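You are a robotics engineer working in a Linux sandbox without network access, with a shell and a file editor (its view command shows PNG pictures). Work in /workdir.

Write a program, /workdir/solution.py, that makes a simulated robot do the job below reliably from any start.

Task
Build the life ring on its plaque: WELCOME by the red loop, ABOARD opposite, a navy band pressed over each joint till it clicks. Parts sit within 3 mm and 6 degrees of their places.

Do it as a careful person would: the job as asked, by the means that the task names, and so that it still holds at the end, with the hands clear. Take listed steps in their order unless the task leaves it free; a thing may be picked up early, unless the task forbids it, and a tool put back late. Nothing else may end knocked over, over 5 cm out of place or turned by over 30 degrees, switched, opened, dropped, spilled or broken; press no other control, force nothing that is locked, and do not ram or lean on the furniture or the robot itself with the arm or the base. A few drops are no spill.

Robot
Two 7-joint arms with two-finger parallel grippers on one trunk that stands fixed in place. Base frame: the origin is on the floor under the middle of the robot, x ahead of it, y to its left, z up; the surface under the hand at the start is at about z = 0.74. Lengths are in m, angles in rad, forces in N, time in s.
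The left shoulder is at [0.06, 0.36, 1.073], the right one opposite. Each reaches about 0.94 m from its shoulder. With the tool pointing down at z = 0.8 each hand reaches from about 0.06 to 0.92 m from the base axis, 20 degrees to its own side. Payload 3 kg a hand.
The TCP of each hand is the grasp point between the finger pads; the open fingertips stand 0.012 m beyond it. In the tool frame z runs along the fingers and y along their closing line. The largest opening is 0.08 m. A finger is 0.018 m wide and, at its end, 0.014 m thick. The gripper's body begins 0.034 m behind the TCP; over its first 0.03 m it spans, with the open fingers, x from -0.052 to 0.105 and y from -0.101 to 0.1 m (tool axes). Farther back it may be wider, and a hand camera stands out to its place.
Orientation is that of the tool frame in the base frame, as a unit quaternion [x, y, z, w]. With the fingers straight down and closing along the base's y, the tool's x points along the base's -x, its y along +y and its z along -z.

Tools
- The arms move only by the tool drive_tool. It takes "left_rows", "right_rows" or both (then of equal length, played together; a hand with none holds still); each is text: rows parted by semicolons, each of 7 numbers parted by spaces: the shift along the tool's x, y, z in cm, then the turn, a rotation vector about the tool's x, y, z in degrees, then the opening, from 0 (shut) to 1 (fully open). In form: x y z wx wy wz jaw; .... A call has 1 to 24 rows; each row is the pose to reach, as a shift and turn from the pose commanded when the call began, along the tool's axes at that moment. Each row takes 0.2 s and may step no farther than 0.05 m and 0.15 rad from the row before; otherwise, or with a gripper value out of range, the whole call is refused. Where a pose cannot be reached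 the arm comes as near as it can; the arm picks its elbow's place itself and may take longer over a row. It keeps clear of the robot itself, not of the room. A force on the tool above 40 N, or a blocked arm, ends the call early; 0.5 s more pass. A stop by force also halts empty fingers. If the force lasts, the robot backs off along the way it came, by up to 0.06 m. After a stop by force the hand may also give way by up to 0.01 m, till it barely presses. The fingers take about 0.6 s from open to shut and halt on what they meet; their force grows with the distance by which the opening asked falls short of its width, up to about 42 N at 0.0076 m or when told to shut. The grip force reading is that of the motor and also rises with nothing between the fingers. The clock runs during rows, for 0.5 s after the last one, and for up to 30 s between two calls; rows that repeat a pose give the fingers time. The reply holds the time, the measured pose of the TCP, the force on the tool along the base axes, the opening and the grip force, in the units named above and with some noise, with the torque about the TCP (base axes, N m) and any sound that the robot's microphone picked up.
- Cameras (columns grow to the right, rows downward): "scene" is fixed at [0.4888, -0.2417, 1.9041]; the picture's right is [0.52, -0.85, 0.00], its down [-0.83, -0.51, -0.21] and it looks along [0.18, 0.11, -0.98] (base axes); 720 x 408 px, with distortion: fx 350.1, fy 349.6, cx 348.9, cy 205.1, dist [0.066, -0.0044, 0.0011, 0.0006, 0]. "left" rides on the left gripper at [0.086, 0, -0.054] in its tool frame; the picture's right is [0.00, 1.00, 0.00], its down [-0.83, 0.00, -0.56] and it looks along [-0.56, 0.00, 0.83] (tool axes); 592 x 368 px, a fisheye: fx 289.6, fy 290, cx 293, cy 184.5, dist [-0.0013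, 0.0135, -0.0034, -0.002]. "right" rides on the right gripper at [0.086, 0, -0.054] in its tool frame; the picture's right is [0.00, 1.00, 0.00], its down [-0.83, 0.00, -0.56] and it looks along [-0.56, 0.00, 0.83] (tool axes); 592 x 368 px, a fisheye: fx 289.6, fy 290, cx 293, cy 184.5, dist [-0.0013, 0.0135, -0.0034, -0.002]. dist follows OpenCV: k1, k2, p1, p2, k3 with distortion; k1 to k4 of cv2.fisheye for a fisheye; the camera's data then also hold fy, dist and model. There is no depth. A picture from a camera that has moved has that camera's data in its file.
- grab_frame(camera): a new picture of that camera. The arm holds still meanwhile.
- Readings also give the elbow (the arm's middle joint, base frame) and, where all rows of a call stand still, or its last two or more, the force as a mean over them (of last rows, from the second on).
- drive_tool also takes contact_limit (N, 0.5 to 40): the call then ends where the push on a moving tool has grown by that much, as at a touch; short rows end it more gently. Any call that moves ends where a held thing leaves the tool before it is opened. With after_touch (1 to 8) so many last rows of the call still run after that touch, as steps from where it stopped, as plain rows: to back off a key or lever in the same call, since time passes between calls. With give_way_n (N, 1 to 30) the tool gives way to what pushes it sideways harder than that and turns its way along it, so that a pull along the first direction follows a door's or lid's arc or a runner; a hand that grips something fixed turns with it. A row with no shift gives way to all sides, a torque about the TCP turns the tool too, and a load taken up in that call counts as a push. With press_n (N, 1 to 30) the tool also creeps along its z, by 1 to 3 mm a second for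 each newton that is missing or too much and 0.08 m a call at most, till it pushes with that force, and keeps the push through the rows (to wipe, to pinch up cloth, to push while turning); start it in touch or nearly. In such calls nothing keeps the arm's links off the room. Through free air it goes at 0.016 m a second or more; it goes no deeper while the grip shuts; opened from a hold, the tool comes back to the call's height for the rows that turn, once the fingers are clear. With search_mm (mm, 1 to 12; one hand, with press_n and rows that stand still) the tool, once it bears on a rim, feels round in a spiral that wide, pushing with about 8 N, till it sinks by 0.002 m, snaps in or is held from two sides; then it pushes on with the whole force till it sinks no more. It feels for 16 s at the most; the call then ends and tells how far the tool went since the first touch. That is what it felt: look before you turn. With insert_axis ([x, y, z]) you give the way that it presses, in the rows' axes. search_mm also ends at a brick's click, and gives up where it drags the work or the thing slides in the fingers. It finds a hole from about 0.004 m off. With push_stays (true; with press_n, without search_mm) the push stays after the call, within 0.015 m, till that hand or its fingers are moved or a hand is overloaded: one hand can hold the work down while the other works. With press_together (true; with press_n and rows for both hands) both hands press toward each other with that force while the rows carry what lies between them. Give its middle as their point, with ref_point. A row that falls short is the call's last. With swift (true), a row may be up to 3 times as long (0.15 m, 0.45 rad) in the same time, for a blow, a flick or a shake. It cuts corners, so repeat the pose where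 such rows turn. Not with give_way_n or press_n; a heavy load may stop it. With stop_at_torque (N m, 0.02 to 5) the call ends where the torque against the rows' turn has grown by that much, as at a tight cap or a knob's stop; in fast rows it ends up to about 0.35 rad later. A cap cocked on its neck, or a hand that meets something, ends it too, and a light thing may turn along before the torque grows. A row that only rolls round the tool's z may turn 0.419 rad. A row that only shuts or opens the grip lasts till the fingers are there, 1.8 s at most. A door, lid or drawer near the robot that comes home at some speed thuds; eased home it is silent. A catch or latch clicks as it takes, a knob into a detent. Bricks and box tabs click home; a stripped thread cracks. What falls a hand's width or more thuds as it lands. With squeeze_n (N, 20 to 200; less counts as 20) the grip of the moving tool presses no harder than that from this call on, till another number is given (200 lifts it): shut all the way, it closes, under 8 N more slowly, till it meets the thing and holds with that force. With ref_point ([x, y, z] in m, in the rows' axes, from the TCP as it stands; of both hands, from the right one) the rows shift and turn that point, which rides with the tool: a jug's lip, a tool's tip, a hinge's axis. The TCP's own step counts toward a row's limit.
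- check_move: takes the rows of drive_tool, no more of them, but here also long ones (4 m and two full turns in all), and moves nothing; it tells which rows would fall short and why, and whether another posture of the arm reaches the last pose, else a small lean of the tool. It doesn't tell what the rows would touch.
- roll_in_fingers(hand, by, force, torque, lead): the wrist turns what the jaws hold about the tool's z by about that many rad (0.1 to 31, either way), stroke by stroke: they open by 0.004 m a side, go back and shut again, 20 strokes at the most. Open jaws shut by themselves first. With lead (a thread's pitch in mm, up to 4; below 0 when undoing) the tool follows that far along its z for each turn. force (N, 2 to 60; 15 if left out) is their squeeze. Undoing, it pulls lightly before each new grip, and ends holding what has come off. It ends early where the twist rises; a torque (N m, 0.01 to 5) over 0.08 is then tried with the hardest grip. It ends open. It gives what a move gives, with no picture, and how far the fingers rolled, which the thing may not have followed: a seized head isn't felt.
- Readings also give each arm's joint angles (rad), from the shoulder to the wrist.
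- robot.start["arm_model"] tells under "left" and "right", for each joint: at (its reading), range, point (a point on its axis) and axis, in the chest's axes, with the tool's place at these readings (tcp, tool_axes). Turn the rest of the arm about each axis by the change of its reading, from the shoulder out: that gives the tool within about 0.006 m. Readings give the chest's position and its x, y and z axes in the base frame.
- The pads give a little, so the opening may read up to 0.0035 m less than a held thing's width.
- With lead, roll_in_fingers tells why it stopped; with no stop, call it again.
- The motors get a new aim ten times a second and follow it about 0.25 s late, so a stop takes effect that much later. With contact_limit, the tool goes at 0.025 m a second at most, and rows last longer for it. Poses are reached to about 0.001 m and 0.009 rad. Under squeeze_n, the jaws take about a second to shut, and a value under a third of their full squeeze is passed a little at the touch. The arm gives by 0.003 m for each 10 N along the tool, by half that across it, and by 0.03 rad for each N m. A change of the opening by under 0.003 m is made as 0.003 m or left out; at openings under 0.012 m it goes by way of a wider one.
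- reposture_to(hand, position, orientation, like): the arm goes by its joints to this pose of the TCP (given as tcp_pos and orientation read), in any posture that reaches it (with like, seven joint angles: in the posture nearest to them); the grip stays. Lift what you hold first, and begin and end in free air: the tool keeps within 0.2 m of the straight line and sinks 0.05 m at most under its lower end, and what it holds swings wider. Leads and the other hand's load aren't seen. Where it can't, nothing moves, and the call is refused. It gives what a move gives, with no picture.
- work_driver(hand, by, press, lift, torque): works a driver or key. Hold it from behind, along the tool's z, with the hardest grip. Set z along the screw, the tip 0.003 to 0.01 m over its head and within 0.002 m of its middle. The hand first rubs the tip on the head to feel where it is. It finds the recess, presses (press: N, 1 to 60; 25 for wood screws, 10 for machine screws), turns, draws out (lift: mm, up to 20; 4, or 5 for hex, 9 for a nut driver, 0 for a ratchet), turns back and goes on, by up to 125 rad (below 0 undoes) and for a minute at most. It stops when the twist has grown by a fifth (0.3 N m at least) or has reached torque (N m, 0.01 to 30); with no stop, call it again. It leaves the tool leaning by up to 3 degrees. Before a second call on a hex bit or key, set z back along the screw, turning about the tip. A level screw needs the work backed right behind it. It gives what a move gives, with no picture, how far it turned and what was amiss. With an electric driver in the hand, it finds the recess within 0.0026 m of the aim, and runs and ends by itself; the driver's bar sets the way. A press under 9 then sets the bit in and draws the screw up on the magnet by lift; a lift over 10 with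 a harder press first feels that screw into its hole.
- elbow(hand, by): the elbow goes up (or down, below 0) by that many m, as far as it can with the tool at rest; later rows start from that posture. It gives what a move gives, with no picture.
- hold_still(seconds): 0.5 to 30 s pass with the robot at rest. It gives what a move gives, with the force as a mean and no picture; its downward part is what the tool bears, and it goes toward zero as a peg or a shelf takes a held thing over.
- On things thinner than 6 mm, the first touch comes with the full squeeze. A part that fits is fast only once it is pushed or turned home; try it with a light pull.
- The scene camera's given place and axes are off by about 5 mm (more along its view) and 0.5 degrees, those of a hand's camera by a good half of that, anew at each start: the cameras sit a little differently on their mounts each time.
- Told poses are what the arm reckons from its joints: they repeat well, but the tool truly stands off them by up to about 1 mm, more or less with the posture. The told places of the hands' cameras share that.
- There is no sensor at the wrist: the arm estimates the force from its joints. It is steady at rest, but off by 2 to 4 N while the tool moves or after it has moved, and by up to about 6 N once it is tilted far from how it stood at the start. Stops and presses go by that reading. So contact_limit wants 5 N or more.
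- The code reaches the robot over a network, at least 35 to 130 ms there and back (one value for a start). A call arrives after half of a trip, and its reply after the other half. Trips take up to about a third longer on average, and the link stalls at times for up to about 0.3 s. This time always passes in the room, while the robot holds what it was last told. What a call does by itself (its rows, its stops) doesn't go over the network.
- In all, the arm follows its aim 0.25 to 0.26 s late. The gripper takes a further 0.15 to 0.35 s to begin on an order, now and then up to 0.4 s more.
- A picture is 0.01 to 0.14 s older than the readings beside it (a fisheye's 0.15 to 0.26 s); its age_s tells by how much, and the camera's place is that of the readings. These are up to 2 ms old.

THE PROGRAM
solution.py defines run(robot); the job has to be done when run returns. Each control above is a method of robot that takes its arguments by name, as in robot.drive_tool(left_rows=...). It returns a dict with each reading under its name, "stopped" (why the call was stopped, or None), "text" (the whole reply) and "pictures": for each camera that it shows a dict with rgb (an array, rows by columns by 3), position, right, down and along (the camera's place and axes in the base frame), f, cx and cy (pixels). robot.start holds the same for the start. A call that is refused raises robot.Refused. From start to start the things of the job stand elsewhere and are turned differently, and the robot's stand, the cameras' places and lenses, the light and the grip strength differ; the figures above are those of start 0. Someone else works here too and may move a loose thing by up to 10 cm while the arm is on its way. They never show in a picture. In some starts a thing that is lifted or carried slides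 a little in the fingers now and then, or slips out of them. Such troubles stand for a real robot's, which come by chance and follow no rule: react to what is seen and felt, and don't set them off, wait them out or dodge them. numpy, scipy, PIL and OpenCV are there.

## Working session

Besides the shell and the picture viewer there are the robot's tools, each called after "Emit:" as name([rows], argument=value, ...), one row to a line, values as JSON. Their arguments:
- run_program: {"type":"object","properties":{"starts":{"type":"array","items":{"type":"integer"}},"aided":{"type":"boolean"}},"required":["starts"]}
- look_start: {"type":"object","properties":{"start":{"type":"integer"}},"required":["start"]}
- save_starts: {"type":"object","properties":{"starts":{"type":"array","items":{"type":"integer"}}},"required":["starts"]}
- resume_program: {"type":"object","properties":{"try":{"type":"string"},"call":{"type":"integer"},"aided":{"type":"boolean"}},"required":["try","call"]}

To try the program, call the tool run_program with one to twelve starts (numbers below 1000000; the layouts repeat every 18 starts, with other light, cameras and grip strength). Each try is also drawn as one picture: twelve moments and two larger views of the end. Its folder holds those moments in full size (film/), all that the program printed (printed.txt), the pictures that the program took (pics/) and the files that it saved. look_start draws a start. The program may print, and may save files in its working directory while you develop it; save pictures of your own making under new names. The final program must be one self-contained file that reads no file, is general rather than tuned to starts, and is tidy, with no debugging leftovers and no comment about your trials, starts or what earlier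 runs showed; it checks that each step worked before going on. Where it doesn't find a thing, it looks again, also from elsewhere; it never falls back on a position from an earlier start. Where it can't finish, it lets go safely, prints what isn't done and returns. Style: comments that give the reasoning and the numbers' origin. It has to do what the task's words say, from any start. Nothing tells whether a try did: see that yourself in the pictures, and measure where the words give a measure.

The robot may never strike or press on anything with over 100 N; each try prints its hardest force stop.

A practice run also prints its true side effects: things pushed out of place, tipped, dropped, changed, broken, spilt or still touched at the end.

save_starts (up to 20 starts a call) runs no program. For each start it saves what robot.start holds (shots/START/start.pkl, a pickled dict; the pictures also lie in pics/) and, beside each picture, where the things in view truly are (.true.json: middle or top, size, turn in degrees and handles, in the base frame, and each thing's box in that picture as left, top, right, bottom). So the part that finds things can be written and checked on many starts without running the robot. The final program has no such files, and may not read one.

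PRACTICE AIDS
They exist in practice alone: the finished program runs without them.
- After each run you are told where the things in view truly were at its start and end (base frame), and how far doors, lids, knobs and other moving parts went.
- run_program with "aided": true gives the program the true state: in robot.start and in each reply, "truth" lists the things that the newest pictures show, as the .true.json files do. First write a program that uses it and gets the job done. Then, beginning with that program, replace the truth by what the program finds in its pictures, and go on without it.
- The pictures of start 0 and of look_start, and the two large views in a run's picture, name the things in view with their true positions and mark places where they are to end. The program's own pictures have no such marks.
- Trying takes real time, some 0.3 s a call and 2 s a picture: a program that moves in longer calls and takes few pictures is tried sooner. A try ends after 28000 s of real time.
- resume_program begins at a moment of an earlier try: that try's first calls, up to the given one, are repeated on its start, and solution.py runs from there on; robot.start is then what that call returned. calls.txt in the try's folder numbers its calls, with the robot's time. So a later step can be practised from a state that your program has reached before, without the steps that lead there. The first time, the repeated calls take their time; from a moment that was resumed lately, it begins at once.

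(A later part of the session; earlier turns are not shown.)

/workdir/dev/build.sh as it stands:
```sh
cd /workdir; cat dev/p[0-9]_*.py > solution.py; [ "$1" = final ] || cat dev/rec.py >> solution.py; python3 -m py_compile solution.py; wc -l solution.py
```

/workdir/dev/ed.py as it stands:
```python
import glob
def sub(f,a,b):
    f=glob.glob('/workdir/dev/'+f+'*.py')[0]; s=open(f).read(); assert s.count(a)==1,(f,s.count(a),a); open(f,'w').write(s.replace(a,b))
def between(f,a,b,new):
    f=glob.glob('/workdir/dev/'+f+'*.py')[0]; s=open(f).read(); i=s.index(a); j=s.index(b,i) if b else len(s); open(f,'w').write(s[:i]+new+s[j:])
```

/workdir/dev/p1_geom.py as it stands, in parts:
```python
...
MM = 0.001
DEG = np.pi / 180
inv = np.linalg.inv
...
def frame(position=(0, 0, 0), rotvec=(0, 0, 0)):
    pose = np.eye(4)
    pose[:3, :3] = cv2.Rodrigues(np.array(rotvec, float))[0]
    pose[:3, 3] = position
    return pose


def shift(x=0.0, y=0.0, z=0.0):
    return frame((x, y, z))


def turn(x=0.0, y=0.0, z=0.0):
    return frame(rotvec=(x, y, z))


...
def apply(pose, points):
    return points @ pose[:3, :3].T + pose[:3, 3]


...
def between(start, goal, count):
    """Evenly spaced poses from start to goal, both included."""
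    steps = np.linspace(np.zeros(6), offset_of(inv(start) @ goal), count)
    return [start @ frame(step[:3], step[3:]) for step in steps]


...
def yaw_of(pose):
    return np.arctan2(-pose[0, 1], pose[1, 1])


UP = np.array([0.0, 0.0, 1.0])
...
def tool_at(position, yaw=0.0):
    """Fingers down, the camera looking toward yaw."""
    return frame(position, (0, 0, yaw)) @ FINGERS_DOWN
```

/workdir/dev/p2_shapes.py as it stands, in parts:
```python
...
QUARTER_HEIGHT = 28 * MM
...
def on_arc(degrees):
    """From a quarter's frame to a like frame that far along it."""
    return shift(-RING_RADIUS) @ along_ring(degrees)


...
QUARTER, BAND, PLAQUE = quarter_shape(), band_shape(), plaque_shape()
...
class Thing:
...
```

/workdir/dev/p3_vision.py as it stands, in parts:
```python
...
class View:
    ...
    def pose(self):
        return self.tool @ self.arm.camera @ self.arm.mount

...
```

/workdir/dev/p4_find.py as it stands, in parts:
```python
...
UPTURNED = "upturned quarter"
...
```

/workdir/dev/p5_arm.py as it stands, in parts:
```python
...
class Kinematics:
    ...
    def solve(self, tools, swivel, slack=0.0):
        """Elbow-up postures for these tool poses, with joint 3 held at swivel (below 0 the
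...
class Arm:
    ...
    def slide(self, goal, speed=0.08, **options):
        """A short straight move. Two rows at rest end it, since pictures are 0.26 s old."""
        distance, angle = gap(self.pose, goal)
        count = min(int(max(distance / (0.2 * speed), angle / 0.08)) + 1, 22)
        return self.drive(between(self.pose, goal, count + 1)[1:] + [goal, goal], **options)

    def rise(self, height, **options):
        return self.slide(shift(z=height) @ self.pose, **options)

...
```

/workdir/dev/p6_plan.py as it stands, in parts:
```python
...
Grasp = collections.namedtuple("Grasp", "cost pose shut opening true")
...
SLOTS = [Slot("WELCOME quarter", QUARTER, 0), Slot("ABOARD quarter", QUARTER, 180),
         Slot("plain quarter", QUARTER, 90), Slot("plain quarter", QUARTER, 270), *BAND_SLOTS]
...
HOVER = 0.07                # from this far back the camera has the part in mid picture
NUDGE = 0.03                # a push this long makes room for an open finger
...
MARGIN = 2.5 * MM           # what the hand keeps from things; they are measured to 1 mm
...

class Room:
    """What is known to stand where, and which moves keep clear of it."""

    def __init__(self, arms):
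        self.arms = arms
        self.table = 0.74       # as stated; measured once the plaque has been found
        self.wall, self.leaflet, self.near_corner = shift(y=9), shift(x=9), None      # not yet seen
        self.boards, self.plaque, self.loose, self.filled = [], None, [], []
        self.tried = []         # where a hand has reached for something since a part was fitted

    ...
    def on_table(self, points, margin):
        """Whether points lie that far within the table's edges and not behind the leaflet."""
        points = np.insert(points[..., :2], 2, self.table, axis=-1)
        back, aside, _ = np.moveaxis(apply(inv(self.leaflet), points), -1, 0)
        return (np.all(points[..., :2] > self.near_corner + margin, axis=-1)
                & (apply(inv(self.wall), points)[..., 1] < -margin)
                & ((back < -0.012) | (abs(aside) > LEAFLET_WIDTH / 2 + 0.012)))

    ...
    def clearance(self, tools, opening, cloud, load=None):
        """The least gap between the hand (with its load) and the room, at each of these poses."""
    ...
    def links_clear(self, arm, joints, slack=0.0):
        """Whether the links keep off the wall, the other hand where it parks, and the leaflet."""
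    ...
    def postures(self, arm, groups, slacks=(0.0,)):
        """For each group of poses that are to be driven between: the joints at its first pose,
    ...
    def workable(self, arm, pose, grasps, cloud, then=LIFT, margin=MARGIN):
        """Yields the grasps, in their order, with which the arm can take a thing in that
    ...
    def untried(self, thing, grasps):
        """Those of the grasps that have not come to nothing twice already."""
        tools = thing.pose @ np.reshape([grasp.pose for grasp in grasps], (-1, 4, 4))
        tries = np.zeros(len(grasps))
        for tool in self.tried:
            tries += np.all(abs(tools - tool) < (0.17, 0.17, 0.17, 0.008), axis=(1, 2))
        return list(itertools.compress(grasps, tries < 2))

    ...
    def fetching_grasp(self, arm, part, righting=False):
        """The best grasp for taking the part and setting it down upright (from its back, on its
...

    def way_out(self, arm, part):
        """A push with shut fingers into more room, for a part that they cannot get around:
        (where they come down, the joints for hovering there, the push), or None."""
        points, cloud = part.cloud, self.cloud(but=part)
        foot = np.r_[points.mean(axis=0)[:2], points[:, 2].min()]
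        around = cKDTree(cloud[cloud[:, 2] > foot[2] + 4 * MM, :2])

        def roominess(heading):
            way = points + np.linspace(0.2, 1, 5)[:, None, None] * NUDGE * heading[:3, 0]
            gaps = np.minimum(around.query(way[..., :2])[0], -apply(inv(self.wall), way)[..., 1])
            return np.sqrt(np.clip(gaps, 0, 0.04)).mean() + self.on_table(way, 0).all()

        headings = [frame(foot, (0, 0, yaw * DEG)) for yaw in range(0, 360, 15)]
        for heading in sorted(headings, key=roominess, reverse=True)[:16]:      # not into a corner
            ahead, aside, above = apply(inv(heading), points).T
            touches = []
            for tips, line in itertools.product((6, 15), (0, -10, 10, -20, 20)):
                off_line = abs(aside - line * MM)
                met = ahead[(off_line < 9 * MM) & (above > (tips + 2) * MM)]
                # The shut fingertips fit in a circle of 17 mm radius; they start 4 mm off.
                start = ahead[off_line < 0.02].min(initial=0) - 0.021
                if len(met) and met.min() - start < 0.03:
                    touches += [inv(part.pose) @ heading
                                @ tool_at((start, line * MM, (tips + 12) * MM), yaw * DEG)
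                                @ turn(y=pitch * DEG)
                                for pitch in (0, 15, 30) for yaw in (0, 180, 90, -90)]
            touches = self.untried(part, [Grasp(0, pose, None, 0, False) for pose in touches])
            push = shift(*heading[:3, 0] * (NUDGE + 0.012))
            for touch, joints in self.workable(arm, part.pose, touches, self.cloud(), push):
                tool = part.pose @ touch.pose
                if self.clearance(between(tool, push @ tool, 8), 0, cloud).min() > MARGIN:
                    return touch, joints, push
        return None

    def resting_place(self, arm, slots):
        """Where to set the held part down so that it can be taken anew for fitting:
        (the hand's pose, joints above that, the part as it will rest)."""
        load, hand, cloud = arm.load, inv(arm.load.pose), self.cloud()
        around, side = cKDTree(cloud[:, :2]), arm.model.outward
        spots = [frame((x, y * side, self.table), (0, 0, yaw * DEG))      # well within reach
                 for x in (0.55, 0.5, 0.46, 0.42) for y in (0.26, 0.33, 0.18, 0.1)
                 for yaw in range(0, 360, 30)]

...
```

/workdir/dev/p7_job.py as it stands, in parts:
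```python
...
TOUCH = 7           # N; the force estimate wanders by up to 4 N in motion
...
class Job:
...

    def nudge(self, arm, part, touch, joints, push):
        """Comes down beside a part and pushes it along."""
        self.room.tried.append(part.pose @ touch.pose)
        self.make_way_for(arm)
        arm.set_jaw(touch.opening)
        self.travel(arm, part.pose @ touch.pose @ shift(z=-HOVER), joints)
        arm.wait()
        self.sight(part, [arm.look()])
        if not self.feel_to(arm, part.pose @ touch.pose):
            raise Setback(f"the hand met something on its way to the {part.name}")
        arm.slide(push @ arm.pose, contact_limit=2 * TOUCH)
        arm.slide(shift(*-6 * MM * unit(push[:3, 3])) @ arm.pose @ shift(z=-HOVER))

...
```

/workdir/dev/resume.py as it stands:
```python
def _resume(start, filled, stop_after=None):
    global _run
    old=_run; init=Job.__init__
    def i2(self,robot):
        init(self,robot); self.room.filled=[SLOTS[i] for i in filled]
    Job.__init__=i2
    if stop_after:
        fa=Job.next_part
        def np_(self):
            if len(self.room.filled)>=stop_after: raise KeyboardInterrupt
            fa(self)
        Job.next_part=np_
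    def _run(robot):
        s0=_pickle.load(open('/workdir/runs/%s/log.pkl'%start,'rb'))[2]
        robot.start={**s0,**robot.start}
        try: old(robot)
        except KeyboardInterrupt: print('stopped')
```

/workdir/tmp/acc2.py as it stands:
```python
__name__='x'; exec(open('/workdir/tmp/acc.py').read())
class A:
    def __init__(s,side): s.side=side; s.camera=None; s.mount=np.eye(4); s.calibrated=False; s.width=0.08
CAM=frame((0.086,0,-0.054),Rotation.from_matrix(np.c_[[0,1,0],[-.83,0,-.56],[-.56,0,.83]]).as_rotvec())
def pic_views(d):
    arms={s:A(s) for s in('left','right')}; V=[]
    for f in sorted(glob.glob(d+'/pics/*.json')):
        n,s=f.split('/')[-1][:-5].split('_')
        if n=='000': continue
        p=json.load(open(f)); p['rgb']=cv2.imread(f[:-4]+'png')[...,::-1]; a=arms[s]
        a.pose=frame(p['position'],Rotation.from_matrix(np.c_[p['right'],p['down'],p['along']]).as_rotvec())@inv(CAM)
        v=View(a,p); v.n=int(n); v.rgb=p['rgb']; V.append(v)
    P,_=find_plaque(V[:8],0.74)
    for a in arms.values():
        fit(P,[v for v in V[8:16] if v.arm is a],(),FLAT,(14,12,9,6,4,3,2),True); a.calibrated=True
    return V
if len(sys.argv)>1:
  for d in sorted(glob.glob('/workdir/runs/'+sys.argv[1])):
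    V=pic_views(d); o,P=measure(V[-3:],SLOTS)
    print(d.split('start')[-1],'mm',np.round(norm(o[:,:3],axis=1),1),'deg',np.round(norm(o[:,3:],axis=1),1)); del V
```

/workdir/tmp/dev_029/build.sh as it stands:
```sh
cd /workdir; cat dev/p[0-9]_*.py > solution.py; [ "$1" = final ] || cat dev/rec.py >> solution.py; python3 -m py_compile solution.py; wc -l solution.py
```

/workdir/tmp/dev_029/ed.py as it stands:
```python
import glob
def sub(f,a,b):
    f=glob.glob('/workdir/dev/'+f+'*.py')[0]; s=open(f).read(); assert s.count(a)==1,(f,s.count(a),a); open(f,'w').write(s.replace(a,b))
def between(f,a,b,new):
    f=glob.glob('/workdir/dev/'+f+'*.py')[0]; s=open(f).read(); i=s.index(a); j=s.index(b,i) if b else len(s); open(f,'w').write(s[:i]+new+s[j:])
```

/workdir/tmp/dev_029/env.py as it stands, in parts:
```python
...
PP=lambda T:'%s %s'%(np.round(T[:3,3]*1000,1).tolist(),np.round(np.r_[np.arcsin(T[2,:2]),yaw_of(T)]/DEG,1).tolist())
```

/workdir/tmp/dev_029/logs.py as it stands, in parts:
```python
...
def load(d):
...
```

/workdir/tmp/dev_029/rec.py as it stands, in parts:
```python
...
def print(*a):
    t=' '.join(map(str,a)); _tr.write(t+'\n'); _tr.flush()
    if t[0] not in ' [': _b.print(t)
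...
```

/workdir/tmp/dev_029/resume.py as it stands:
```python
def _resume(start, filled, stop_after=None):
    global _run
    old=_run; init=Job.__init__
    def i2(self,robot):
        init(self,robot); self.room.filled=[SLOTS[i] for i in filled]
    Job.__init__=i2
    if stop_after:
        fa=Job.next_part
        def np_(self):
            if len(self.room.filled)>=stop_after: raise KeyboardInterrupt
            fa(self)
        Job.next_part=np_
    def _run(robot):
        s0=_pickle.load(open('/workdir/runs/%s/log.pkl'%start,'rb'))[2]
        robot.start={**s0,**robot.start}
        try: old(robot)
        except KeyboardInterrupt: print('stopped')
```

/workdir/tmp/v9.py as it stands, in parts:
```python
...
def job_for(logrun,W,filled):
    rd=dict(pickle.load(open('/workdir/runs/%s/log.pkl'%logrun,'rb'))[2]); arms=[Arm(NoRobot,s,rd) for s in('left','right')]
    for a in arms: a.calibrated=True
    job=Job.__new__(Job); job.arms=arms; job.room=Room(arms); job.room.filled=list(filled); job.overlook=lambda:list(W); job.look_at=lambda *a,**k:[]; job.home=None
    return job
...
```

View /workdir/tmp/a.png

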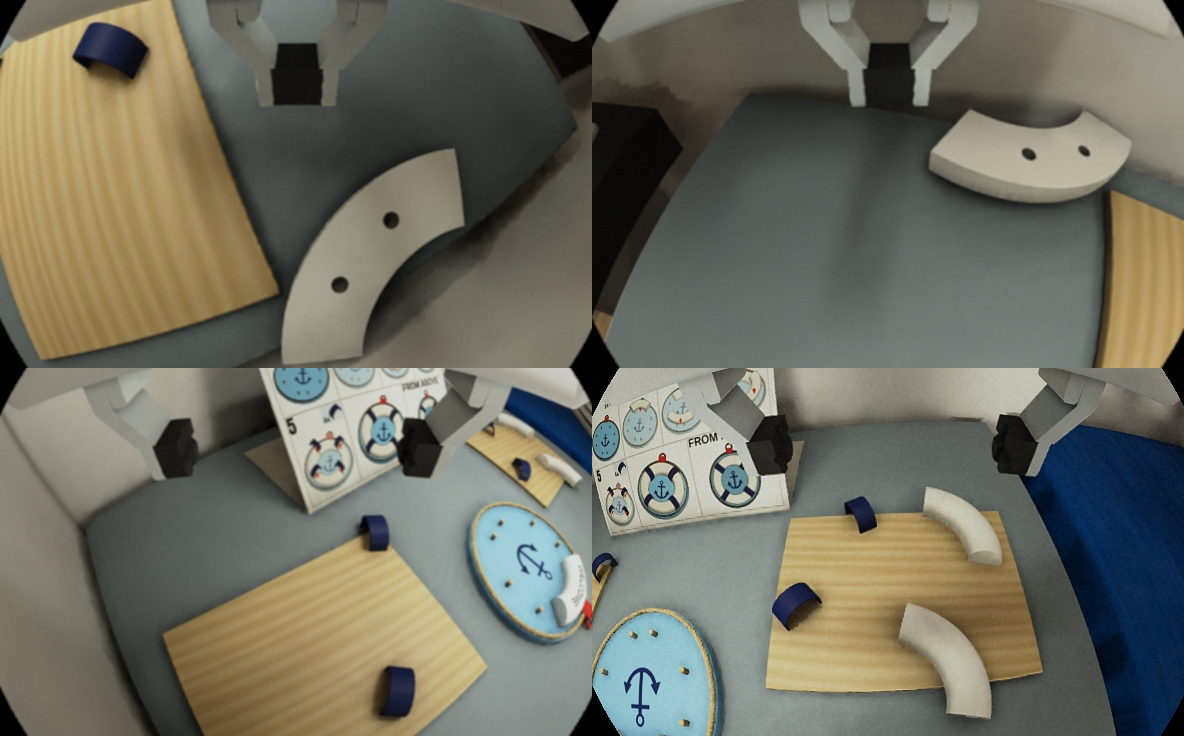

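```bash
cd /workdir && grep -n "def hand_boxes" -A22 dev/p2_shapes.py; cat > tmp/v11.py <<'EOF'
import sys; sys.argv[1:]=[]
exec(open('/workdir/tmp/v9.py').read())
def room_of(r):
    job=job_for('032_start82',[],SLOTS[:1]); room=job.room
    room.wall,room.leaflet,room.near_corner,room.boards=r['wall'],r['leaflet'],r['near'],r['boards']
    room.plaque=Thing('plaque',PLAQUE,r['plaque']); room.loose=[Thing(n,BAND if b else QUARTER,p) for n,b,p in r['loose']]
    return job
R=pickle.load(open('/workdir/tmp/r118.pkl','rb'))
EOF
cat > tmp/v12.py <<'EOF'
exec(open('/workdir/tmp/v11.py').read())
for k in (2,3):
    job=room_of(R[k]); self=job.room; arm=job.arms[0]; part=next(p for p in self.loose if p.name==UPTURNED)
    print('state',k,PP(part.pose),'gap to wall',-apply(inv(self.wall),part.cloud)[:,1].max())
    points, cloud = part.cloud, self.cloud(but=part)
    foot = np.r_[points.mean(axis=0)[:2], points[:, 2].min()]
    for yawh in range(0,360,15):
        heading=frame(foot,(0,0,yawh*DEG)); ahead, aside, above = apply(inv(heading), points).T; res=[]
        for line in (0,-10,10,-20,20,-35,35,-50,50,-60,60):
            touches=[]
            for tips in (6,15):
                off_line = abs(aside - line * MM)
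                met = ahead[(off_line < 9 * MM) & (above > (tips + 2) * MM)]
                start = ahead[off_line < 0.02].min(initial=0) - 0.021
                if len(met) and met.min() - start < 0.03:
                    touches += [Grasp((tips,pitch,yaw),inv(part.pose) @ heading @ tool_at((start, line * MM, (tips + 12) * MM), yaw * DEG) @ turn(y=pitch * DEG),None,0,False)
                                for pitch in (0, 15, 30,-15,-30) for yaw in range(0,360,45)]
            push = shift(*heading[:3, 0] * (NUDGE + 0.012))
            for touch, joints in self.workable(arm, part.pose, touches, self.cloud(), push):
                tool = part.pose @ touch.pose
                if self.clearance(between(tool, push @ tool, 8), 0, cloud).min() > MARGIN:
                    res.append((line,touch.cost)); break
        if res: print(yawh,res)
EOF
python3 tmp/v12.py
```

```text
145:def hand_boxes(opening):
146-    """The hand as boxes in the tool frame, after the robot's data and side views of it:
147-    both fingertips, both finger shanks, body, wrist, rear housing and camera."""
148-    half = opening / 2 / MM
149-    fingers = [((-width, width), sorted(side * (half + np.array(span))), height)
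150-               for width, span, height in ((9, (0, 14), (-12, 12)), (11, (2, 27), (-40, -12)))
151-               for side in (-1, 1)]
152-    return MM * np.array(fingers + [((-22, 22), (-102, 102), (-75, -35)),
153-                                    ((-30, 30), (-100, 100), (-165, -75)),
154-                                    ((-53, -22), (-17, 17), (-88, -43)),
155-                                    ((22, 108), (-15, 15), (-100, -47))])
156-
157-
158-class Thing:
159-    def __init__(self, name, shape, pose):
160-        self.name, self.shape, self.pose = name, shape, pose
161-
162-    @property
163-    def place(self):
164-        return self.pose[:3, 3]
165-
166-    @property
167-    def cloud(self):
state 2 [515.4, 488.4, 767.8] [-0.9, -0.3, 110.3] gap to wall -0.007756223650027261
0 [(-35, (15, 0, 90))]
15 [(-20, (6, 0, 90))]
30 [(-10, (6, 0, 45))]
45 [(0, (6, 0, 45))]
90 [(-10, (6, -15, 0)), (-20, (6, -15, 0))]
120 [(0, (15, -15, 315)), (10, (15, -15, 315))]
135 [(0, (15, -15, 315)), (-10, (15, -15, 315)), (10, (15, -15, 315)), (20, (6, -15, 315)), (35, (6, -15, 315)), (50, (6, 0, 315))]
150 [(35, (6, 0, 315))]
165 [(0, (15, -15, 270)), (20, (15, -15, 270))]
state 3 [523.0, 495.5, 767.6] [-0.6, -0.6, 102.3] gap to wall -0.010214512205904858
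75 [(-20, (6, -15, 0))]
120 [(10, (15, -15, 315)), (20, (15, -15, 315))]
135 [(0, (15, -15, 315)), (10, (15, -15, 315)), (20, (15, -15, 315))]
165 [(20, (15, -15, 270))]
180 [(20, (15, -15, 270))]
```

```bash
cd /workdir && cat > tmp/e.py <<'EOF'
exec(open('/workdir/dev/ed.py').read())
f='/workdir/dev/p6_plan.py'; s=open(f).read()
a=s.index('    def way_out(self, arm, part):'); b=s.index('    def resting_place(self, arm, slots):')
s=s[:a]+'''    def way_out(self, arm, part):
        """How shut fingers can move a part that they cannot get around into more room, or None:
        (where they come down, the joints for hovering there, the move, whether on its top)."""
        points, cloud = part.cloud, self.cloud(but=part)
        foot = np.r_[points.mean(axis=0)[:2], points[:, 2].min()]
        around = cKDTree(cloud[cloud[:, 2] > foot[2] + 4 * MM, :2])

        def roominess(heading):
            way = points + np.linspace(0.2, 1, 5)[:, None, None] * NUDGE * heading[:3, 0]
            gaps = np.minimum(around.query(way[..., :2])[0], -apply(inv(self.wall), way)[..., 1])
            return np.sqrt(np.clip(gaps, 0, 0.04)).mean() + self.on_table(way, 0).all()

        headings = [frame(foot, (0, 0, yaw * DEG)) for yaw in range(0, 360, 15)]
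        for heading in sorted(headings, key=roominess, reverse=True)[:16]:      # not into a corner
            push = shift(*heading[:3, 0] * (NUDGE + 0.012))
            for on_top, spots in ((False, spots_behind(part, heading)), (True, spots_on(part))):
                poses = [tool_at(spot, yaw_of(heading) + yaw * DEG) @ turn(y=pitch * DEG)
                         for spot in spots for pitch in (0, 15, 30) for yaw in (0, 180, 90, -90)]
                touches = [Grasp(0, inv(part.pose) @ pose, None, 0, False) for pose in poses]
                touches = self.untried(part, touches)
                for touch, joints in self.workable(arm, part.pose, touches, self.cloud(), push):
                    tool = part.pose @ touch.pose
                    if self.clearance(between(tool, push @ tool, 8), 0, cloud).min() > MARGIN:
                        return touch, joints, push, on_top
        return None

'''+s[b:]
s=s.replace('''class Room:
''','''def spots_behind(part, heading):
    """Places for the TCP from which to push a part along the heading's x axis.
    The shut fingertips fit in a circle of 17 mm radius; they start 4 mm off."""
    ahead, aside, above = apply(inv(heading), part.cloud).T
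    for tips, line in itertools.product((6, 15), (0, -10, 10, -20, 20)):
        off_line = abs(aside - line * MM)
        met = ahead[(off_line < 9 * MM) & (above > (tips + 2) * MM)]
        start = ahead[off_line < 0.02].min(initial=0) - 0.021
        if len(met) and met.min() - start < 0.03:
            yield apply(heading, np.array([start, line * MM, (tips + 12) * MM]))


def spots_on(part):
    """Places for the TCP from which to drag a quarter by its top, as off the wall. They lie on
    its inner side, so that it does not roll over; leaning fingertips reach 15 mm down."""
    top = np.array([-0.012, 0, 0 if part.upturned else QUARTER_HEIGHT])
    angles = (0, -15, 15, -30, 30) if part.shape is QUARTER else ()
    return [apply(part.pose @ on_arc(angle), top) + 0.019 * UP for angle in angles]


class Room:
''',1)
open(f,'w').write(s)
sub('p7','''    def nudge(self, arm, part, touch, joints, push):
        """Comes down beside a part and pushes it along."""
''','''    def nudge(self, arm, part, touch, joints, push, on_top):
        """Comes down beside a part and pushes it along, or on its top and drags it."""
''')
sub('p7','''        arm.slide(push @ arm.pose, contact_limit=2 * TOUCH)
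''','''        if on_top:
            arm.rise(-0.012, contact_limit=TOUCH)
            down = -UP @ arm.pose[:3, :3]
            arm.slide(push @ arm.pose, speed=0.025, press_n=TOUCH, insert_axis=down.tolist())
            arm.rise(0.012)
        else:
            arm.slide(push @ arm.pose, contact_limit=2 * TOUCH)
''')
EOF
python3 tmp/e.py; grep -n "def tool_at" -A8 dev/p1_geom.py; grep -n "def yaw_of" -A4 dev/p1_geom.py; grep -n "def upturned" -A3 dev/p2_shapes.py; cat > tmp/v12.py <<'EOF'
exec(open('/workdir/tmp/v11.py').read())
for k in (1,2,3,4):
    job=room_of(R[k]); self=job.room; arm=job.arms[0]; part=next(p for p in self.loose if p.name==UPTURNED); t=time.time()
    w=self.way_out(arm,part)
    print(k,w and (PP(part.pose@w[0].pose),np.round((part.pose@w[0].pose)[:3,2],2),np.round(w[2][:3,3],3),w[3]),time.time()-t)
EOF
python3 tmp/v12.py; python3 tmp/calls.py 035_start118 240 250 2>/dev/null || sed -n '240,250p;308,318p' runs/035_start118/calls.txt | cut -c1-150
```

```text
82:def tool_at(position, yaw=0.0):
83-    """Fingers down, the camera looking toward yaw."""
84-    return frame(position, (0, 0, yaw)) @ FINGERS_DOWN
85-
86-
74:def yaw_of(pose):
75-    return np.arctan2(-pose[0, 1], pose[1, 1])
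76-
77-
78-UP = np.array([0.0, 0.0, 1.0])
171:    def upturned(self):
172-        return self.pose[2, 2] < -0.5
173-
174-    def at(self, pose):
1 ('[423.0, 452.7, 758.2] [-0.0, 0.0, 105.0]', array([-0.,  0., -1.]), array([0.041, 0.011, 0.   ]), False) 4.35659646987915
2 ('[423.1, 453.0, 758.0] [-0.0, 0.0, 105.0]', array([-0.,  0., -1.]), array([0.041, 0.011, 0.   ]), False) 4.58666729927063
3 None 2.6444225311279297
4 None 3.4822847843170166
240 411.4 s hold_still
241 411.4 s grab_frame
242 443.2 s drive_tool
243 445.8 s reposture_to
244 446.9 s hold_still
245 446.9 s grab_frame
246 448.4 s drive_tool
247 450.4 s drive_tool
248 452.3 s drive_tool
249 455.2 s reposture_to
250 456.2 s hold_still
308 589.1 s reposture_to
309 590.2 s hold_still
310 590.2 s grab_frame
311 599.0 s reposture_to
312 600.0 s hold_still
313 600.1 s grab_frame
314 602.1 s reposture_to
315 603.1 s hold_still
316 603.1 s grab_frame
317 606.0 s reposture_to
318 607.1 s hold_still
```

```bash
cd /workdir && cat > tmp/e.py <<'EOF'
exec(open('/workdir/dev/ed.py').read())
sub('p6','''                         for spot in spots for pitch in (0, 15, 30) for yaw in (0, 180, 90, -90)]
''','''                         for spot, pitch in itertools.product(spots, (0, 15, 30, -15, -30))
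                         for yaw in (0, 180, 90, -90)]
''')
EOF
python3 tmp/e.py; python3 tmp/v12.py
```

```text
1 ('[583.4, 477.3, 767.2] [-15.0, -0.0, 90.0]', array([ 0.  ,  0.26, -0.97]), array([-0.042,  0.   ,  0.   ]), False) 1.8719196319580078
2 ('[584.7, 478.1, 767.0] [-15.0, 0.0, 75.0]', array([ 0.07,  0.25, -0.97]), array([-0.041,  0.011,  0.   ]), False) 3.19815993309021
3 ('[598.6, 484.9, 766.5] [-15.0, -0.0, 90.0]', array([ 0.  ,  0.26, -0.97]), array([-0.042,  0.   ,  0.   ]), False) 1.7495033740997314
4 ('[598.9, 485.2, 766.9] [-15.0, -0.0, 90.0]', array([ 0.  ,  0.26, -0.97]), array([-0.042,  0.   ,  0.   ]), False) 2.0328378677368164
```

```bash
cd /workdir && cat > tmp/v13.py <<'EOF'
exec(open('/workdir/tmp/v11.py').read())
for k in (3,):
    job=room_of(R[k]); self=job.room; arm=job.arms[0]; part=next(p for p in self.loose if p.name==UPTURNED); t=time.time()
    points, cloud = part.cloud, self.cloud(but=part)
    foot = np.r_[points.mean(axis=0)[:2], points[:, 2].min()]
    around = cKDTree(cloud[cloud[:, 2] > foot[2] + 4 * MM, :2])
    def roominess(heading):
        way = points + np.linspace(0.2, 1, 5)[:, None, None] * NUDGE * heading[:3, 0]
        gaps = np.minimum(around.query(way[..., :2])[0], -apply(inv(self.wall), way)[..., 1])
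        return np.sqrt(np.clip(gaps, 0, 0.04)).mean() + self.on_table(way, 0).all()
    print(sorted([(round(roominess(frame(foot,(0,0,y*DEG))),3),y) for y in range(0,360,15)],reverse=True))
    for spot in spots_on(part):
        print(np.round(spot,3))
        for yaw in (90,60,120,0,180,270):
          for pitch in (0,-15,-30,-40,30):
            T=tool_at(spot,yaw*DEG)@turn(y=pitch*DEG); way=[T@shift(z=-HOVER),T]
            c=self.clearance(way,0,self.cloud()); q=self.postures(arm,[way])[0]
            if c.min()>-0.005: print('  ',yaw,pitch,np.round(c*1000),np.isfinite(q[0]))
EOF
python3 tmp/v13.py
```

```text
[(np.float64(0.156), 240), (np.float64(0.156), 225), (np.float64(0.154), 210), (np.float64(0.153), 255), (np.float64(0.149), 195), (np.float64(0.148), 270), (np.float64(0.144), 285), (np.float64(0.14), 300), (np.float64(0.14), 180), (np.float64(0.137), 315), (np.float64(0.133), 330), (np.float64(0.13), 165), (np.float64(0.129), 345), (np.float64(0.123), 0), (np.float64(0.117), 150), (np.float64(0.115), 15), (np.float64(0.106), 30), (np.float64(0.105), 135), (np.float64(0.097), 45), (np.float64(0.096), 120), (np.float64(0.091), 60), (np.float64(0.09), 105), (np.float64(0.088), 90), (np.float64(0.088), 75)]
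[0.52  0.507 0.787]
   90 -30 [38.  3.] False
   90 -40 [58.  8.] False
[0.539 0.514 0.787]
   90 -30 [32. -3.] False
   90 -40 [51.  5.] False
[0.501 0.506 0.787]
   90 -30 [40.  5.] False
   90 -40 [60.  9.] False
[0.555 0.525 0.787]
   90 -40 [40. -5.] False
[0.481 0.509 0.786]
   90 -30 [37.  2.] False
   90 -40 [56.  7.] False
```

```bash
cd /workdir && cat >> tmp/v13.py <<'EOF'
    print(arm.model.limits.T)
    for pitch in (-15,-30,-40):
      T=tool_at(spots_on(part)[2],90*DEG)@turn(y=pitch*DEG); way=[T@shift(z=-HOVER),T]
      for sw in (-0.1,-0.35,-0.6,0.15):
        q,ok=arm.model.solve(way,sw); print(pitch,sw,np.round(q,2).tolist(),ok,self.links_clear(arm,q))
EOF
python3 tmp/v13.py | tail -15
```

```text
   90 -40 [56.  7.] False
[[-2.66234 -1.52788 -2.66234  0.72    -2.66234 -0.37596 -3.34774]
 [ 2.66234  1.52788  2.66234  2.83687  2.66234  2.92414  1.77694]]
-15 -0.1 [[-0.17, 0.16, -0.1, 2.55, -0.59, 0.44, 1.84], [-0.24, 0.37, -0.1, 2.48, -0.79, 0.3, 2.0]] [False False] [ True False]
-15 -0.35 [[0.09, 0.16, -0.35, 2.55, -0.51, 0.42, 1.79], [0.04, 0.39, -0.35, 2.5, -0.55, 0.24, 1.83]] [False False] [ True False]
-15 -0.6 [[0.36, 0.18, -0.6, 2.56, -0.4, 0.39, 1.71], [0.38, 0.45, -0.6, 2.53, -0.06, 0.19, 1.46]] [ True  True] [ True  True]
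-15 0.15 [[-0.42, 0.16, 0.15, 2.54, -0.66, 0.46, 1.89], [-0.51, 0.38, 0.15, 2.45, -0.96, 0.37, 2.11]] [False False] [ True False]
-30 -0.1 [[-0.05, 0.19, -0.1, 2.51, -1.0, 0.6, 2.31], [-0.16, 0.38, -0.1, 2.43, -1.21, 0.5, -3.83]] [False False] [ True  True]
-30 -0.35 [[0.2, 0.2, -0.35, 2.52, -0.95, 0.57, 2.27], [0.1, 0.4, -0.35, 2.44, -1.1, 0.42, -3.89]] [False False] [ True  True]
-30 -0.6 [[0.45, 0.23, -0.6, 2.53, -0.87, 0.52, 2.23], [0.36, 0.45, -0.6, 2.46, -0.94, 0.33, 2.3]] [False False] [ True  True]
-30 0.15 [[-0.31, 0.19, 0.15, 2.5, -1.05, 0.64, 2.34], [-0.41, 0.39, 0.15, 2.42, -1.29, 0.58, -3.79]] [False False] [ True False]
-40 -0.1 [[0.04, 0.24, -0.1, 2.48, -1.14, 0.76, -3.78], [-0.08, 0.41, -0.1, 2.41, -1.32, 0.67, -3.67]] [False False] [ True  True]
-40 -0.35 [[0.29, 0.25, -0.35, 2.48, -1.08, 0.71, -3.81], [0.17, 0.43, -0.35, 2.42, -1.24, 0.58, -3.7]] [False False] [ True  True]
-40 -0.6 [[0.55, 0.29, -0.6, 2.49, -1.01, 0.65, -3.85], [0.43, 0.48, -0.6, 2.43, -1.12, 0.48, -3.76]] [False False] [ True  True]
-40 0.15 [[-0.21, 0.25, 0.15, 2.47, -1.18, 0.81, -3.76], [-0.33, 0.41, 0.15, 2.4, -1.39, 0.76, -3.64]] [False False] [ True False]
```

```bash
cd /workdir && cat > tmp/e.py <<'EOF'
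exec(open('/workdir/dev/ed.py').read())
f='/workdir/dev/p6_plan.py'; s=open(f).read()
a=s.index('def spots_on(part):'); b=s.index('class Room:')
s=s[:a]+'''def spots_on(part):
    """Places for the TCP from which to drag a quarter by its top, as off the wall; its inner
    side comes first, where it does not roll. Leaning fingertips reach 15 mm below the TCP."""
    if part.shape is QUARTER:
        for outward, angle in itertools.product((-12, -4, 4), (0, -15, 15)):
            top = np.array([outward * MM, 0, 0 if part.upturned else QUARTER_HEIGHT])
            yield apply(part.pose @ on_arc(angle), top) + 0.019 * UP


'''+s[b:]
s=s.replace('(0, 15, 30, -15, -30)','(0, 15, 30, -18)')
open(f,'w').write(s)
EOF
python3 tmp/e.py; python3 tmp/v12.py
```

```text
1 ('[513.9, 491.9, 787.2] [-18.0, -0.0, 75.0]', array([ 0.08,  0.3 , -0.95]), array([-0.011, -0.041,  0.   ]), True) 1.950179100036621
2 ('[514.0, 492.2, 786.9] [-18.0, 0.0, 75.0]', array([ 0.08,  0.3 , -0.95]), array([-0.011, -0.041,  0.   ]), True) 1.1511883735656738
3 ('[523.8, 491.6, 786.5] [-18.0, 0.0, 75.0]', array([ 0.08,  0.3 , -0.95]), array([-0.011, -0.041,  0.   ]), True) 1.4312660694122314
4 ('[524.2, 491.9, 786.8] [-18.0, 0.0, 75.0]', array([ 0.08,  0.3 , -0.95]), array([-0.011, -0.041,  0.   ]), True) 1.244584083557129
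```

```bash
cd /workdir && sed -n '268,280p;298,312p' runs/035_start118/calls.txt | cut -c1-80 | paste - - ; sh dev/build.sh; cat dev/resume.py >> solution.py; echo "_resume('032_start82',[0],2)" >> solution.py; cp tmp/solution_035.py tmp/last_good_final.py
```

```text
268 477.2 s hold_still	269 477.2 s grab_frame
270 479.0 s reposture_to	271 480.1 s hold_still
272 480.1 s grab_frame	273 511.9 s drive_tool
274 514.5 s reposture_to	275 515.6 s hold_still
276 515.6 s grab_frame	277 519.2 s drive_tool
278 521.9 s drive_tool	279 523.8 s drive_tool
280 525.6 s drive_tool	298 546.0 s grab_frame
299 548.8 s reposture_to	300 549.8 s hold_still
301 549.8 s grab_frame	302 552.1 s reposture_to
303 553.1 s hold_still	304 553.1 s grab_frame
305 585.4 s reposture_to	306 586.5 s hold_still
307 586.5 s grab_frame	308 589.1 s reposture_to
309 590.2 s hold_still	310 590.2 s grab_frame
311 599.0 s reposture_to	312 600.0 s hold_still
2014 solution.py
```

Emit:
resume_program(try="035_start118", call=312)

```text
start 118: the program ran to its end; ended at 1243 s after 292 calls; force stops 0; side effects: none; picture: runs/036_start118/film.png
truly, at the start (base frame, m): round plaque middle [0.668, -0.031, 0.753], turned 94.0 degrees; welcome ring quarter middle [0.799, 0.359, 0.762], turned 30.0 degrees; aboard ring quarter middle [0.557, 0.395, 0.763], turned 3.0 degrees; plain ring quarter middle [0.775, -0.452, 0.763], turned -151.0 degrees; plain ring quarter middle [0.596, -0.396, 0.763], turned -155.0 degrees; navy band middle [0.758, 0.168, 0.761], turned -79.0 degrees; navy band middle [0.594, 0.296, 0.765], turned 86.0 degrees; navy band middle [0.808, -0.315, 0.761], turned -22.0 degrees; navy band middle [0.673, -0.236, 0.765], turned 86.0 degrees; life ring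 parts board middle [0.665, 0.326, 0.744], turned -97.0 degrees; life ring parts board middle [0.691, -0.36, 0.744], turned -93.0 degrees
truly, at the end (base frame, m): round plaque middle [0.533, -0.016, 0.753], turned 97.0 degrees; welcome ring quarter middle [0.473, -0.023, 0.768], turned 97.0 degrees; aboard ring quarter middle [0.44, 0.513, 0.754], turned 7.0 degrees; plain ring quarter middle [0.775, -0.452, 0.763], turned -151.0 degrees; plain ring quarter middle [0.596, -0.396, 0.763], turned -155.0 degrees; navy band middle [0.758, 0.168, 0.761], turned -79.0 degrees; navy band middle [0.594, 0.296, 0.765], turned 86.0 degrees; navy band middle [0.808, -0.315, 0.761], turned -22.0 degrees; navy band middle [0.673, -0.236, 0.765], turned 86.0 degrees; life ring parts board middle [0.665, 0.326, 0.744], turned -97.0 degrees; life ring parts board middle [0.691, -0.36, 0.744], turned -93.0 degrees
Looking again: the upturned quarter had to be pushed clear.
Looking again: the upturned quarter lies where no hand can take it.
Looking again: the upturned quarter had to be pushed clear.
Looking again: the upturned quarter had to be pushed clear.
Looking again: the upturned quarter lies where no hand can take it.
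Looking again: the upturned quarter lies where no hand can take it.
Looking again: the upturned quarter lies where no hand can take it.
Looking again: the upturned quarter lies where no hand can take it.
Looking again: the upturned quarter lies where no hand can take it.
Looking again: the upturned quarter lies where no hand can take it.
Not done: ABOARD quarter at 180 degrees, plain quarter at 90 degrees, plain quarter at 270 degrees, band at 45 degrees, band at 135 degrees, band at 225 degrees, band at 315 degrees (the upturned quarter lies where no hand can take it).
```

```bash
cd /workdir && grep -n -v "overlook\|travel" runs/036_start118/trace.txt | cut -c1-330 | head -40; cat tmp/calls.py
```

```text
1:[38 653s] calibrate -> left n4 mount [0.5, 0.3, -1.1, -2.7, 1.2, -1.0] plaque [550.7, -15.1, 754.6] [-0.0, 0.1, -173.2]
2:[51 673s] calibrate -> right n4 mount [0.9, -0.4, -1.6, -4.9, 3.8, -1.0] plaque [549.8, -13.2, 754.4] [0.1, 0.1, -173.1]
3:    seat band n4 0.11 3.6mm 1.7deg
4:    seat band n4 0.07 4.5mm 0.3deg
5:    seat band n4 0.10 3.7mm 1.4deg
6:    seat band n4 0.15 3.8mm 0.9deg
7:[51 673s] survey -> pl[598.4, -403.8, 749.7] [0.5, -0.1, -64.4]; pl[779.2, -459.4, 749.1] [0.7, -0.3, -60.5]; up[521.1, 496.5, 766.8] [-0.9, -0.4, 102.7]; ba[594.0, 294.5, 748.5] [-0.4, 0.6, 131.2]; ba[804.2, -314.5, 745.0] [-11.5, -0.1, 23.4]; ba[672.0, -235.2, 748.5] [1.1, -1.4, 130.8]; ba[753.4, 169.7, 745.2] [9.6, 0.8, 147
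8:[51 673s] nudge left upturned quarter cost 0.0   
9:    refit upturne 0.88 d=[0.8, -0.6, -1.7, -0.1, 1.0, -0.3] [521.9, 495.9, 768.5] [0.1, -0.3, 103.0]
10:Looking again: the upturned quarter had to be pushed clear.
11:[84 750s] survey -> pl[598.3, -404.3, 749.4] [0.6, -0.3, -64.4]; pl[778.5, -459.7, 749.1] [0.3, -0.3, -60.3]; up[497.4, 507.8, 766.4] [-0.7, -0.5, 90.3]; ba[671.5, -235.9, 748.2] [-0.4, -0.0, 131.5]; ba[594.5, 294.6, 748.3] [0.5, -0.3, 131.0]; ba[804.7, -315.4, 743.7] [-10.4, -1.0, 23.7]; ba[756.6, 168.5, 744.5] [11.1, -0.4, 
12:Looking again: the upturned quarter lies where no hand can take it.
13:[108 807s] survey -> pl[598.8, -404.2, 749.2] [0.9, -0.0, -64.5]; pl[779.5, -459.7, 748.7] [0.2, -0.1, -60.4]; up[497.0, 506.7, 767.9] [-0.6, -0.3, 90.5]; ba[672.2, -235.7, 748.3] [0.4, -0.5, 131.4]; ba[804.9, -315.1, 744.4] [-10.9, -0.4, 23.4]; ba[594.2, 294.5, 748.4] [-0.1, 0.7, 131.3]; ba[755.8, 168.9, 745.0] [12.3, -0.3, 
14:[108 807s] nudge left upturned quarter cost 0.0   
15:    refit upturne 0.77 d=[0.6, -1.0, -0.4, -0.0, 0.8, -0.2] [498.0, 506.2, 768.4] [0.2, -0.3, 90.7]
16:Looking again: the upturned quarter had to be pushed clear.
17:[140 882s] survey -> pl[598.5, -404.4, 749.5] [1.4, -0.2, -64.4]; pl[779.0, -460.4, 748.6] [1.9, -0.8, -60.7]; up[470.1, 502.8, 766.8] [-1.2, -0.5, 96.7]; ba[804.8, -315.3, 743.3] [-10.6, -1.0, 24.0]; ba[594.3, 294.9, 748.0] [1.0, 0.2, 130.9]; ba[671.2, -235.6, 749.3] [2.4, 0.2, 131.6]; ba[756.8, 168.1, 744.3] [11.1, 0.3, 146
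18:[140 882s] nudge left upturned quarter cost 0.0   
19:    refit upturne 0.97 d=[0.8, -0.9, -1.7, -0.3, 1.4, -0.5] [471.1, 502.1, 768.5] [0.2, -0.3, 97.3]
20:Looking again: the upturned quarter had to be pushed clear.
21:[172 956s] survey -> pl[598.8, -404.2, 749.2] [0.9, -0.1, -64.5]; pl[779.1, -459.5, 749.1] [0.4, -0.4, -60.5]; up[439.9, 502.2, 766.2] [-1.1, -0.4, 96.0]; ba[671.9, -235.5, 748.5] [0.5, -0.3, 131.4]; ba[594.2, 294.6, 748.1] [1.4, 0.0, 130.7]; ba[804.7, -314.9, 744.4] [-10.6, -0.8, 23.9]; ba[756.8, 168.5, 744.9] [11.3, -0.7, 1
22:Looking again: the upturned quarter lies where no hand can take it.
23:[196 1011s] survey -> pl[598.5, -403.9, 749.6] [0.4, -0.2, -64.3]; pl[778.6, -459.4, 749.0] [0.2, -0.3, -60.4]; up[440.0, 502.5, 765.9] [-1.0, -0.6, 96.0]; ba[671.2, -235.8, 749.1] [-0.1, 0.2, 131.5]; ba[594.4, 294.5, 748.2] [1.1, -0.1, 131.2]; ba[804.4, -315.0, 744.1] [-11.0, -0.7, 23.5]; ba[756.7, 168.2, 744.7] [12.1, -0.0,
24:Looking again: the upturned quarter lies where no hand can take it.
25:[220 1069s] survey -> pl[598.6, -404.5, 749.2] [1.3, -0.2, -64.5]; pl[779.5, -459.9, 748.6] [0.7, 0.0, -60.4]; up[440.2, 502.0, 766.4] [-1.2, -0.7, 95.9]; ba[672.2, -235.4, 748.7] [0.6, -1.6, 131.3]; ba[594.0, 293.8, 749.4] [1.0, -0.1, 131.1]; ba[804.9, -315.3, 744.2] [-10.2, -0.6, 23.2]; ba[755.1, 168.4, 746.1] [11.6, 0.1, 1
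26:Looking again: the upturned quarter lies where no hand can take it.
27:[244 1128s] survey -> pl[598.3, -403.8, 749.4] [0.3, -0.1, -64.2]; pl[778.3, -459.4, 748.8] [0.5, -0.6, -60.6]; up[439.9, 503.0, 766.0] [-1.1, -0.8, 95.9]; ba[804.5, -314.9, 743.7] [-10.2, -0.6, 23.6]; ba[594.6, 294.6, 748.1] [-0.9, -0.5, 130.8]; ba[671.3, -235.3, 748.9] [1.0, -0.1, 131.3]; ba[756.9, 168.2, 744.6] [11.8, 0.3,
28:Looking again: the upturned quarter lies where no hand can take it.
29:[268 1185s] survey -> pl[598.7, -404.4, 748.8] [0.4, -0.1, -64.4]; pl[779.0, -459.8, 748.7] [0.3, -0.2, -60.3]; up[440.4, 502.5, 765.8] [-1.0, -0.5, 95.9]; ba[671.6, -235.8, 748.5] [0.3, -0.7, 131.2]; ba[594.6, 294.3, 747.7] [-0.8, 0.6, 130.4]; ba[757.7, 168.1, 744.0] [11.2, -0.6, 146.6]; ba[804.0, -315.1, 744.4] [-11.4, 0.0,
30:Looking again: the upturned quarter lies where no hand can take it.
31:[292 1243s] survey -> pl[598.4, -404.1, 749.2] [0.5, -0.2, -64.4]; up[439.9, 502.5, 765.9] [-1.4, -0.4, 95.9]; pl[778.6, -459.7, 749.0] [0.6, -0.5, -60.5]; ba[671.3, -235.5, 748.7] [0.7, -0.4, 131.2]; ba[594.1, 294.5, 748.1] [1.1, 0.3, 130.9]; ba[803.9, -314.9, 744.4] [-10.8, -0.0, 23.2]; ba[756.7, 168.1, 744.5] [11.2, 0.0, 1
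32:Looking again: the upturned quarter lies where no hand can take it.
33:Not done: ABOARD quarter at 180 degrees, plain quarter at 90 degrees, plain quarter at 270 degrees, band at 45 degrees, band at 135 degrees, band at 225 degrees, band at 315 degrees (the upturned quarter lies where no hand can take it).
exec(open('/workdir/dev/env.py').read())
L=load(glob.glob('/workdir/runs/'+sys.argv[1])[0])
for i in range(int(sys.argv[2]),min(len(L),int(sys.argv[3])+1)):
    n,k,r=L[i]
    if isinstance(r,str): print(i,n,r)
    elif n=='grab_frame': print(i,'pic',k['camera'])
    elif n!='hold_still':
        sd='left' if 'left_rows' in k or k.get('hand')=='left' else 'right'
        print(i,n[:5],sd[0],r[sd+'_tcp_pos'],r[sd+'_width'],r[sd+'_grasp_force'],r.get(sd+'_mean force',r[sd+'_contact_force']),[x for x in k if x in('press_n','search_mm','contact_limit')],(r['stopped'] or '')[:70],r.get('heard',''))
```

```bash
cd /workdir && sed -i 's/(0, 15, 30, -18)/(0, 15, 30, 54)/' dev/p6_plan.py && cat > tmp/v12.py <<'EOF'
exec(open('/workdir/tmp/v11.py').read())
for x,y,yaw in ((515,488,110),(523,495.5,102.3),(521,496.5,102.7),(497.4,507.8,90.3),(470,502.8,96.7),(440,502.5,96),(700,507,90),(800,507,90),(520,520,270),(700,520,270),(520,470,0),(520,470,180),(520,490,45),(520,500,235)):
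    job=room_of(R[3]); self=job.room; arm=job.arms[0]; part=next(p for p in self.loose if p.name==UPTURNED); t=time.time()
    part.pose=frame((x*MM,y*MM,0.768),(0,0,(yaw+180)*DEG))@turn(x=np.pi)
    g=self.fetching_grasp(arm,part); w=self.way_out(arm,part)
    print(x,y,yaw,'ymax %.3f'%part.cloud[:,1].max(),'grasp',g and round(g.cost,1),w and (PP(part.pose@w[0].pose),np.round((part.pose@w[0].pose)[:3,2],2),np.round(w[2][:3,3],3),w[3]),round(time.time()-t,1))
EOF
python3 tmp/v12.py
```

```text
515 488 110 ymax 0.542 grasp None ('[513.6, 491.8, 787.0] [54.0, -0.0, -60.0]', array([-0.4 ,  0.7 , -0.59]), array([-0.036, -0.021,  0.   ]), True) 5.4
523 495.5 102.3 ymax 0.545 grasp None ('[523.9, 491.6, 787.0] [54.0, 0.0, -120.0]', array([ 0.4 ,  0.7 , -0.59]), array([-0.021, -0.036,  0.   ]), True) 5.7
521 496.5 102.7 ymax 0.546 grasp None ('[521.9, 492.6, 787.0] [54.0, 0.0, -120.0]', array([ 0.4 ,  0.7 , -0.59]), array([-0.021, -0.036,  0.   ]), True) 7.7
497.4 507.8 90.3 ymax 0.549 grasp None ('[497.4, 503.8, 787.0] [54.0, 0.0, -105.0]', array([ 0.21,  0.78, -0.59]), array([-0.011, -0.041,  0.   ]), True) 7.1
470 502.8 96.7 ymax 0.549 grasp None ('[470.5, 498.8, 787.0] [54.0, 0.0, -105.0]', array([ 0.21,  0.78, -0.59]), array([-0.011, -0.041,  0.   ]), True) 6.5
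440 502.5 96 ymax 0.548 grasp None ('[439.6, 506.5, 787.0] [54.0, 0.0, -90.0]', array([ 0.  ,  0.81, -0.59]), array([-0.   , -0.042,  0.   ]), True) 6.6
700 507 90 ymax 0.548 grasp None ('[700.0, 503.0, 787.0] [54.0, 0.0, -75.0]', array([-0.21,  0.78, -0.59]), array([ 0.011, -0.041,  0.   ]), True) 8.6
800 507 90 ymax 0.548 grasp None ('[800.0, 503.0, 787.0] [54.0, 0.0, -90.0]', array([ 0.  ,  0.81, -0.59]), array([-0.   , -0.042,  0.   ]), True) 6.6
520 520 270 ymax 0.542 grasp 13.9 ('[500.3, 505.4, 787.0] [54.0, 0.0, -90.0]', array([ 0.  ,  0.81, -0.59]), array([-0.   , -0.042,  0.   ]), True) 6.3
700 520 270 ymax 0.542 grasp None ('[680.3, 505.4, 787.0] [54.0, 0.0, -90.0]', array([-0.  ,  0.81, -0.59]), array([0.042, 0.   , 0.   ]), True) 5.8
520 470 0 ymax 0.547 grasp 2.8 ('[532.0, 470.0, 787.0] [54.0, 0.0, -60.0]', array([-0.4 ,  0.7 , -0.59]), array([-0.036, -0.021,  0.   ]), True) 0.4
520 470 180 ymax 0.547 grasp 2.8 ('[508.0, 470.0, 787.0] [54.0, -0.0, -135.0]', array([ 0.57,  0.57, -0.59]), array([-0.03, -0.03,  0.  ]), True) 0.4
520 490 45 ymax 0.551 grasp 10.0 ('[544.2, 486.4, 787.0] [54.0, 0.0, -120.0]', array([ 0.4 ,  0.7 , -0.59]), array([-0.021, -0.036,  0.   ]), True) 2.0
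520 500 235 ymax 0.538 grasp 3.7 ('[513.1, 490.2, 787.0] [54.0, 0.0, -60.0]', array([-0.4 ,  0.7 , -0.59]), array([-0.036, -0.021,  0.   ]), True) 1.3
```

```bash
cd /workdir && sh dev/build.sh; cat dev/resume.py >> solution.py; echo "_resume('032_start82',[0],2)" >> solution.py; wc -l runs/036_start118/calls.txt
```

```text
2014 solution.py
604 runs/036_start118/calls.txt
```

Emit:
resume_program(try="035_start118", call=312)

```text
start 118: the program ran to its end; ended at 973 s after 198 calls; force stops 0; side effects: none; picture: runs/037_start118/film.png
truly, at the start (base frame, m): round plaque middle [0.668, -0.031, 0.753], turned 94.0 degrees; welcome ring quarter middle [0.799, 0.359, 0.762], turned 30.0 degrees; aboard ring quarter middle [0.557, 0.395, 0.763], turned 3.0 degrees; plain ring quarter middle [0.775, -0.452, 0.763], turned -151.0 degrees; plain ring quarter middle [0.596, -0.396, 0.763], turned -155.0 degrees; navy band middle [0.758, 0.168, 0.761], turned -79.0 degrees; navy band middle [0.594, 0.296, 0.765], turned 86.0 degrees; navy band middle [0.808, -0.315, 0.761], turned -22.0 degrees; navy band middle [0.673, -0.236, 0.765], turned 86.0 degrees; life ring parts board middle [0.665, 0.326, 0.744], turned -97.0 degrees; life ring parts board middle [0.691, -0.36, 0.744], turned -93.0 degrees
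truly, at the end (base frame, m): round plaque middle [0.533, -0.016, 0.753], turned 97.0 degrees; welcome ring quarter middle [0.473, -0.023, 0.768], turned 97.0 degrees; aboard ring quarter middle [0.629, -0.005, 0.768], turned -84.0 degrees; plain ring quarter middle [0.775, -0.452, 0.763], turned -151.0 degrees; plain ring quarter middle [0.596, -0.396, 0.763], turned -155.0 degrees; navy band middle [0.758, 0.168, 0.761], turned -79.0 degrees; navy band middle [0.594, 0.296, 0.765], turned 86.0 degrees; navy band middle [0.808, -0.315, 0.761], turned -22.0 degrees; navy band middle [0.673, -0.236, 0.765], turned 86.0 degrees; leaflet middle [0.939, 0.003, 0.873], turned -90.0 degrees; life ring parts board middle [0.665, 0.326, 0.744], turned -97.0 degrees; life ring parts board middle [0.691, -0.36, 0.744], turned -93.0 degrees
Looking again: the upturned quarter had to be pushed clear.
Looking again: the upturned quarter is not where it was seen.
stopped
```

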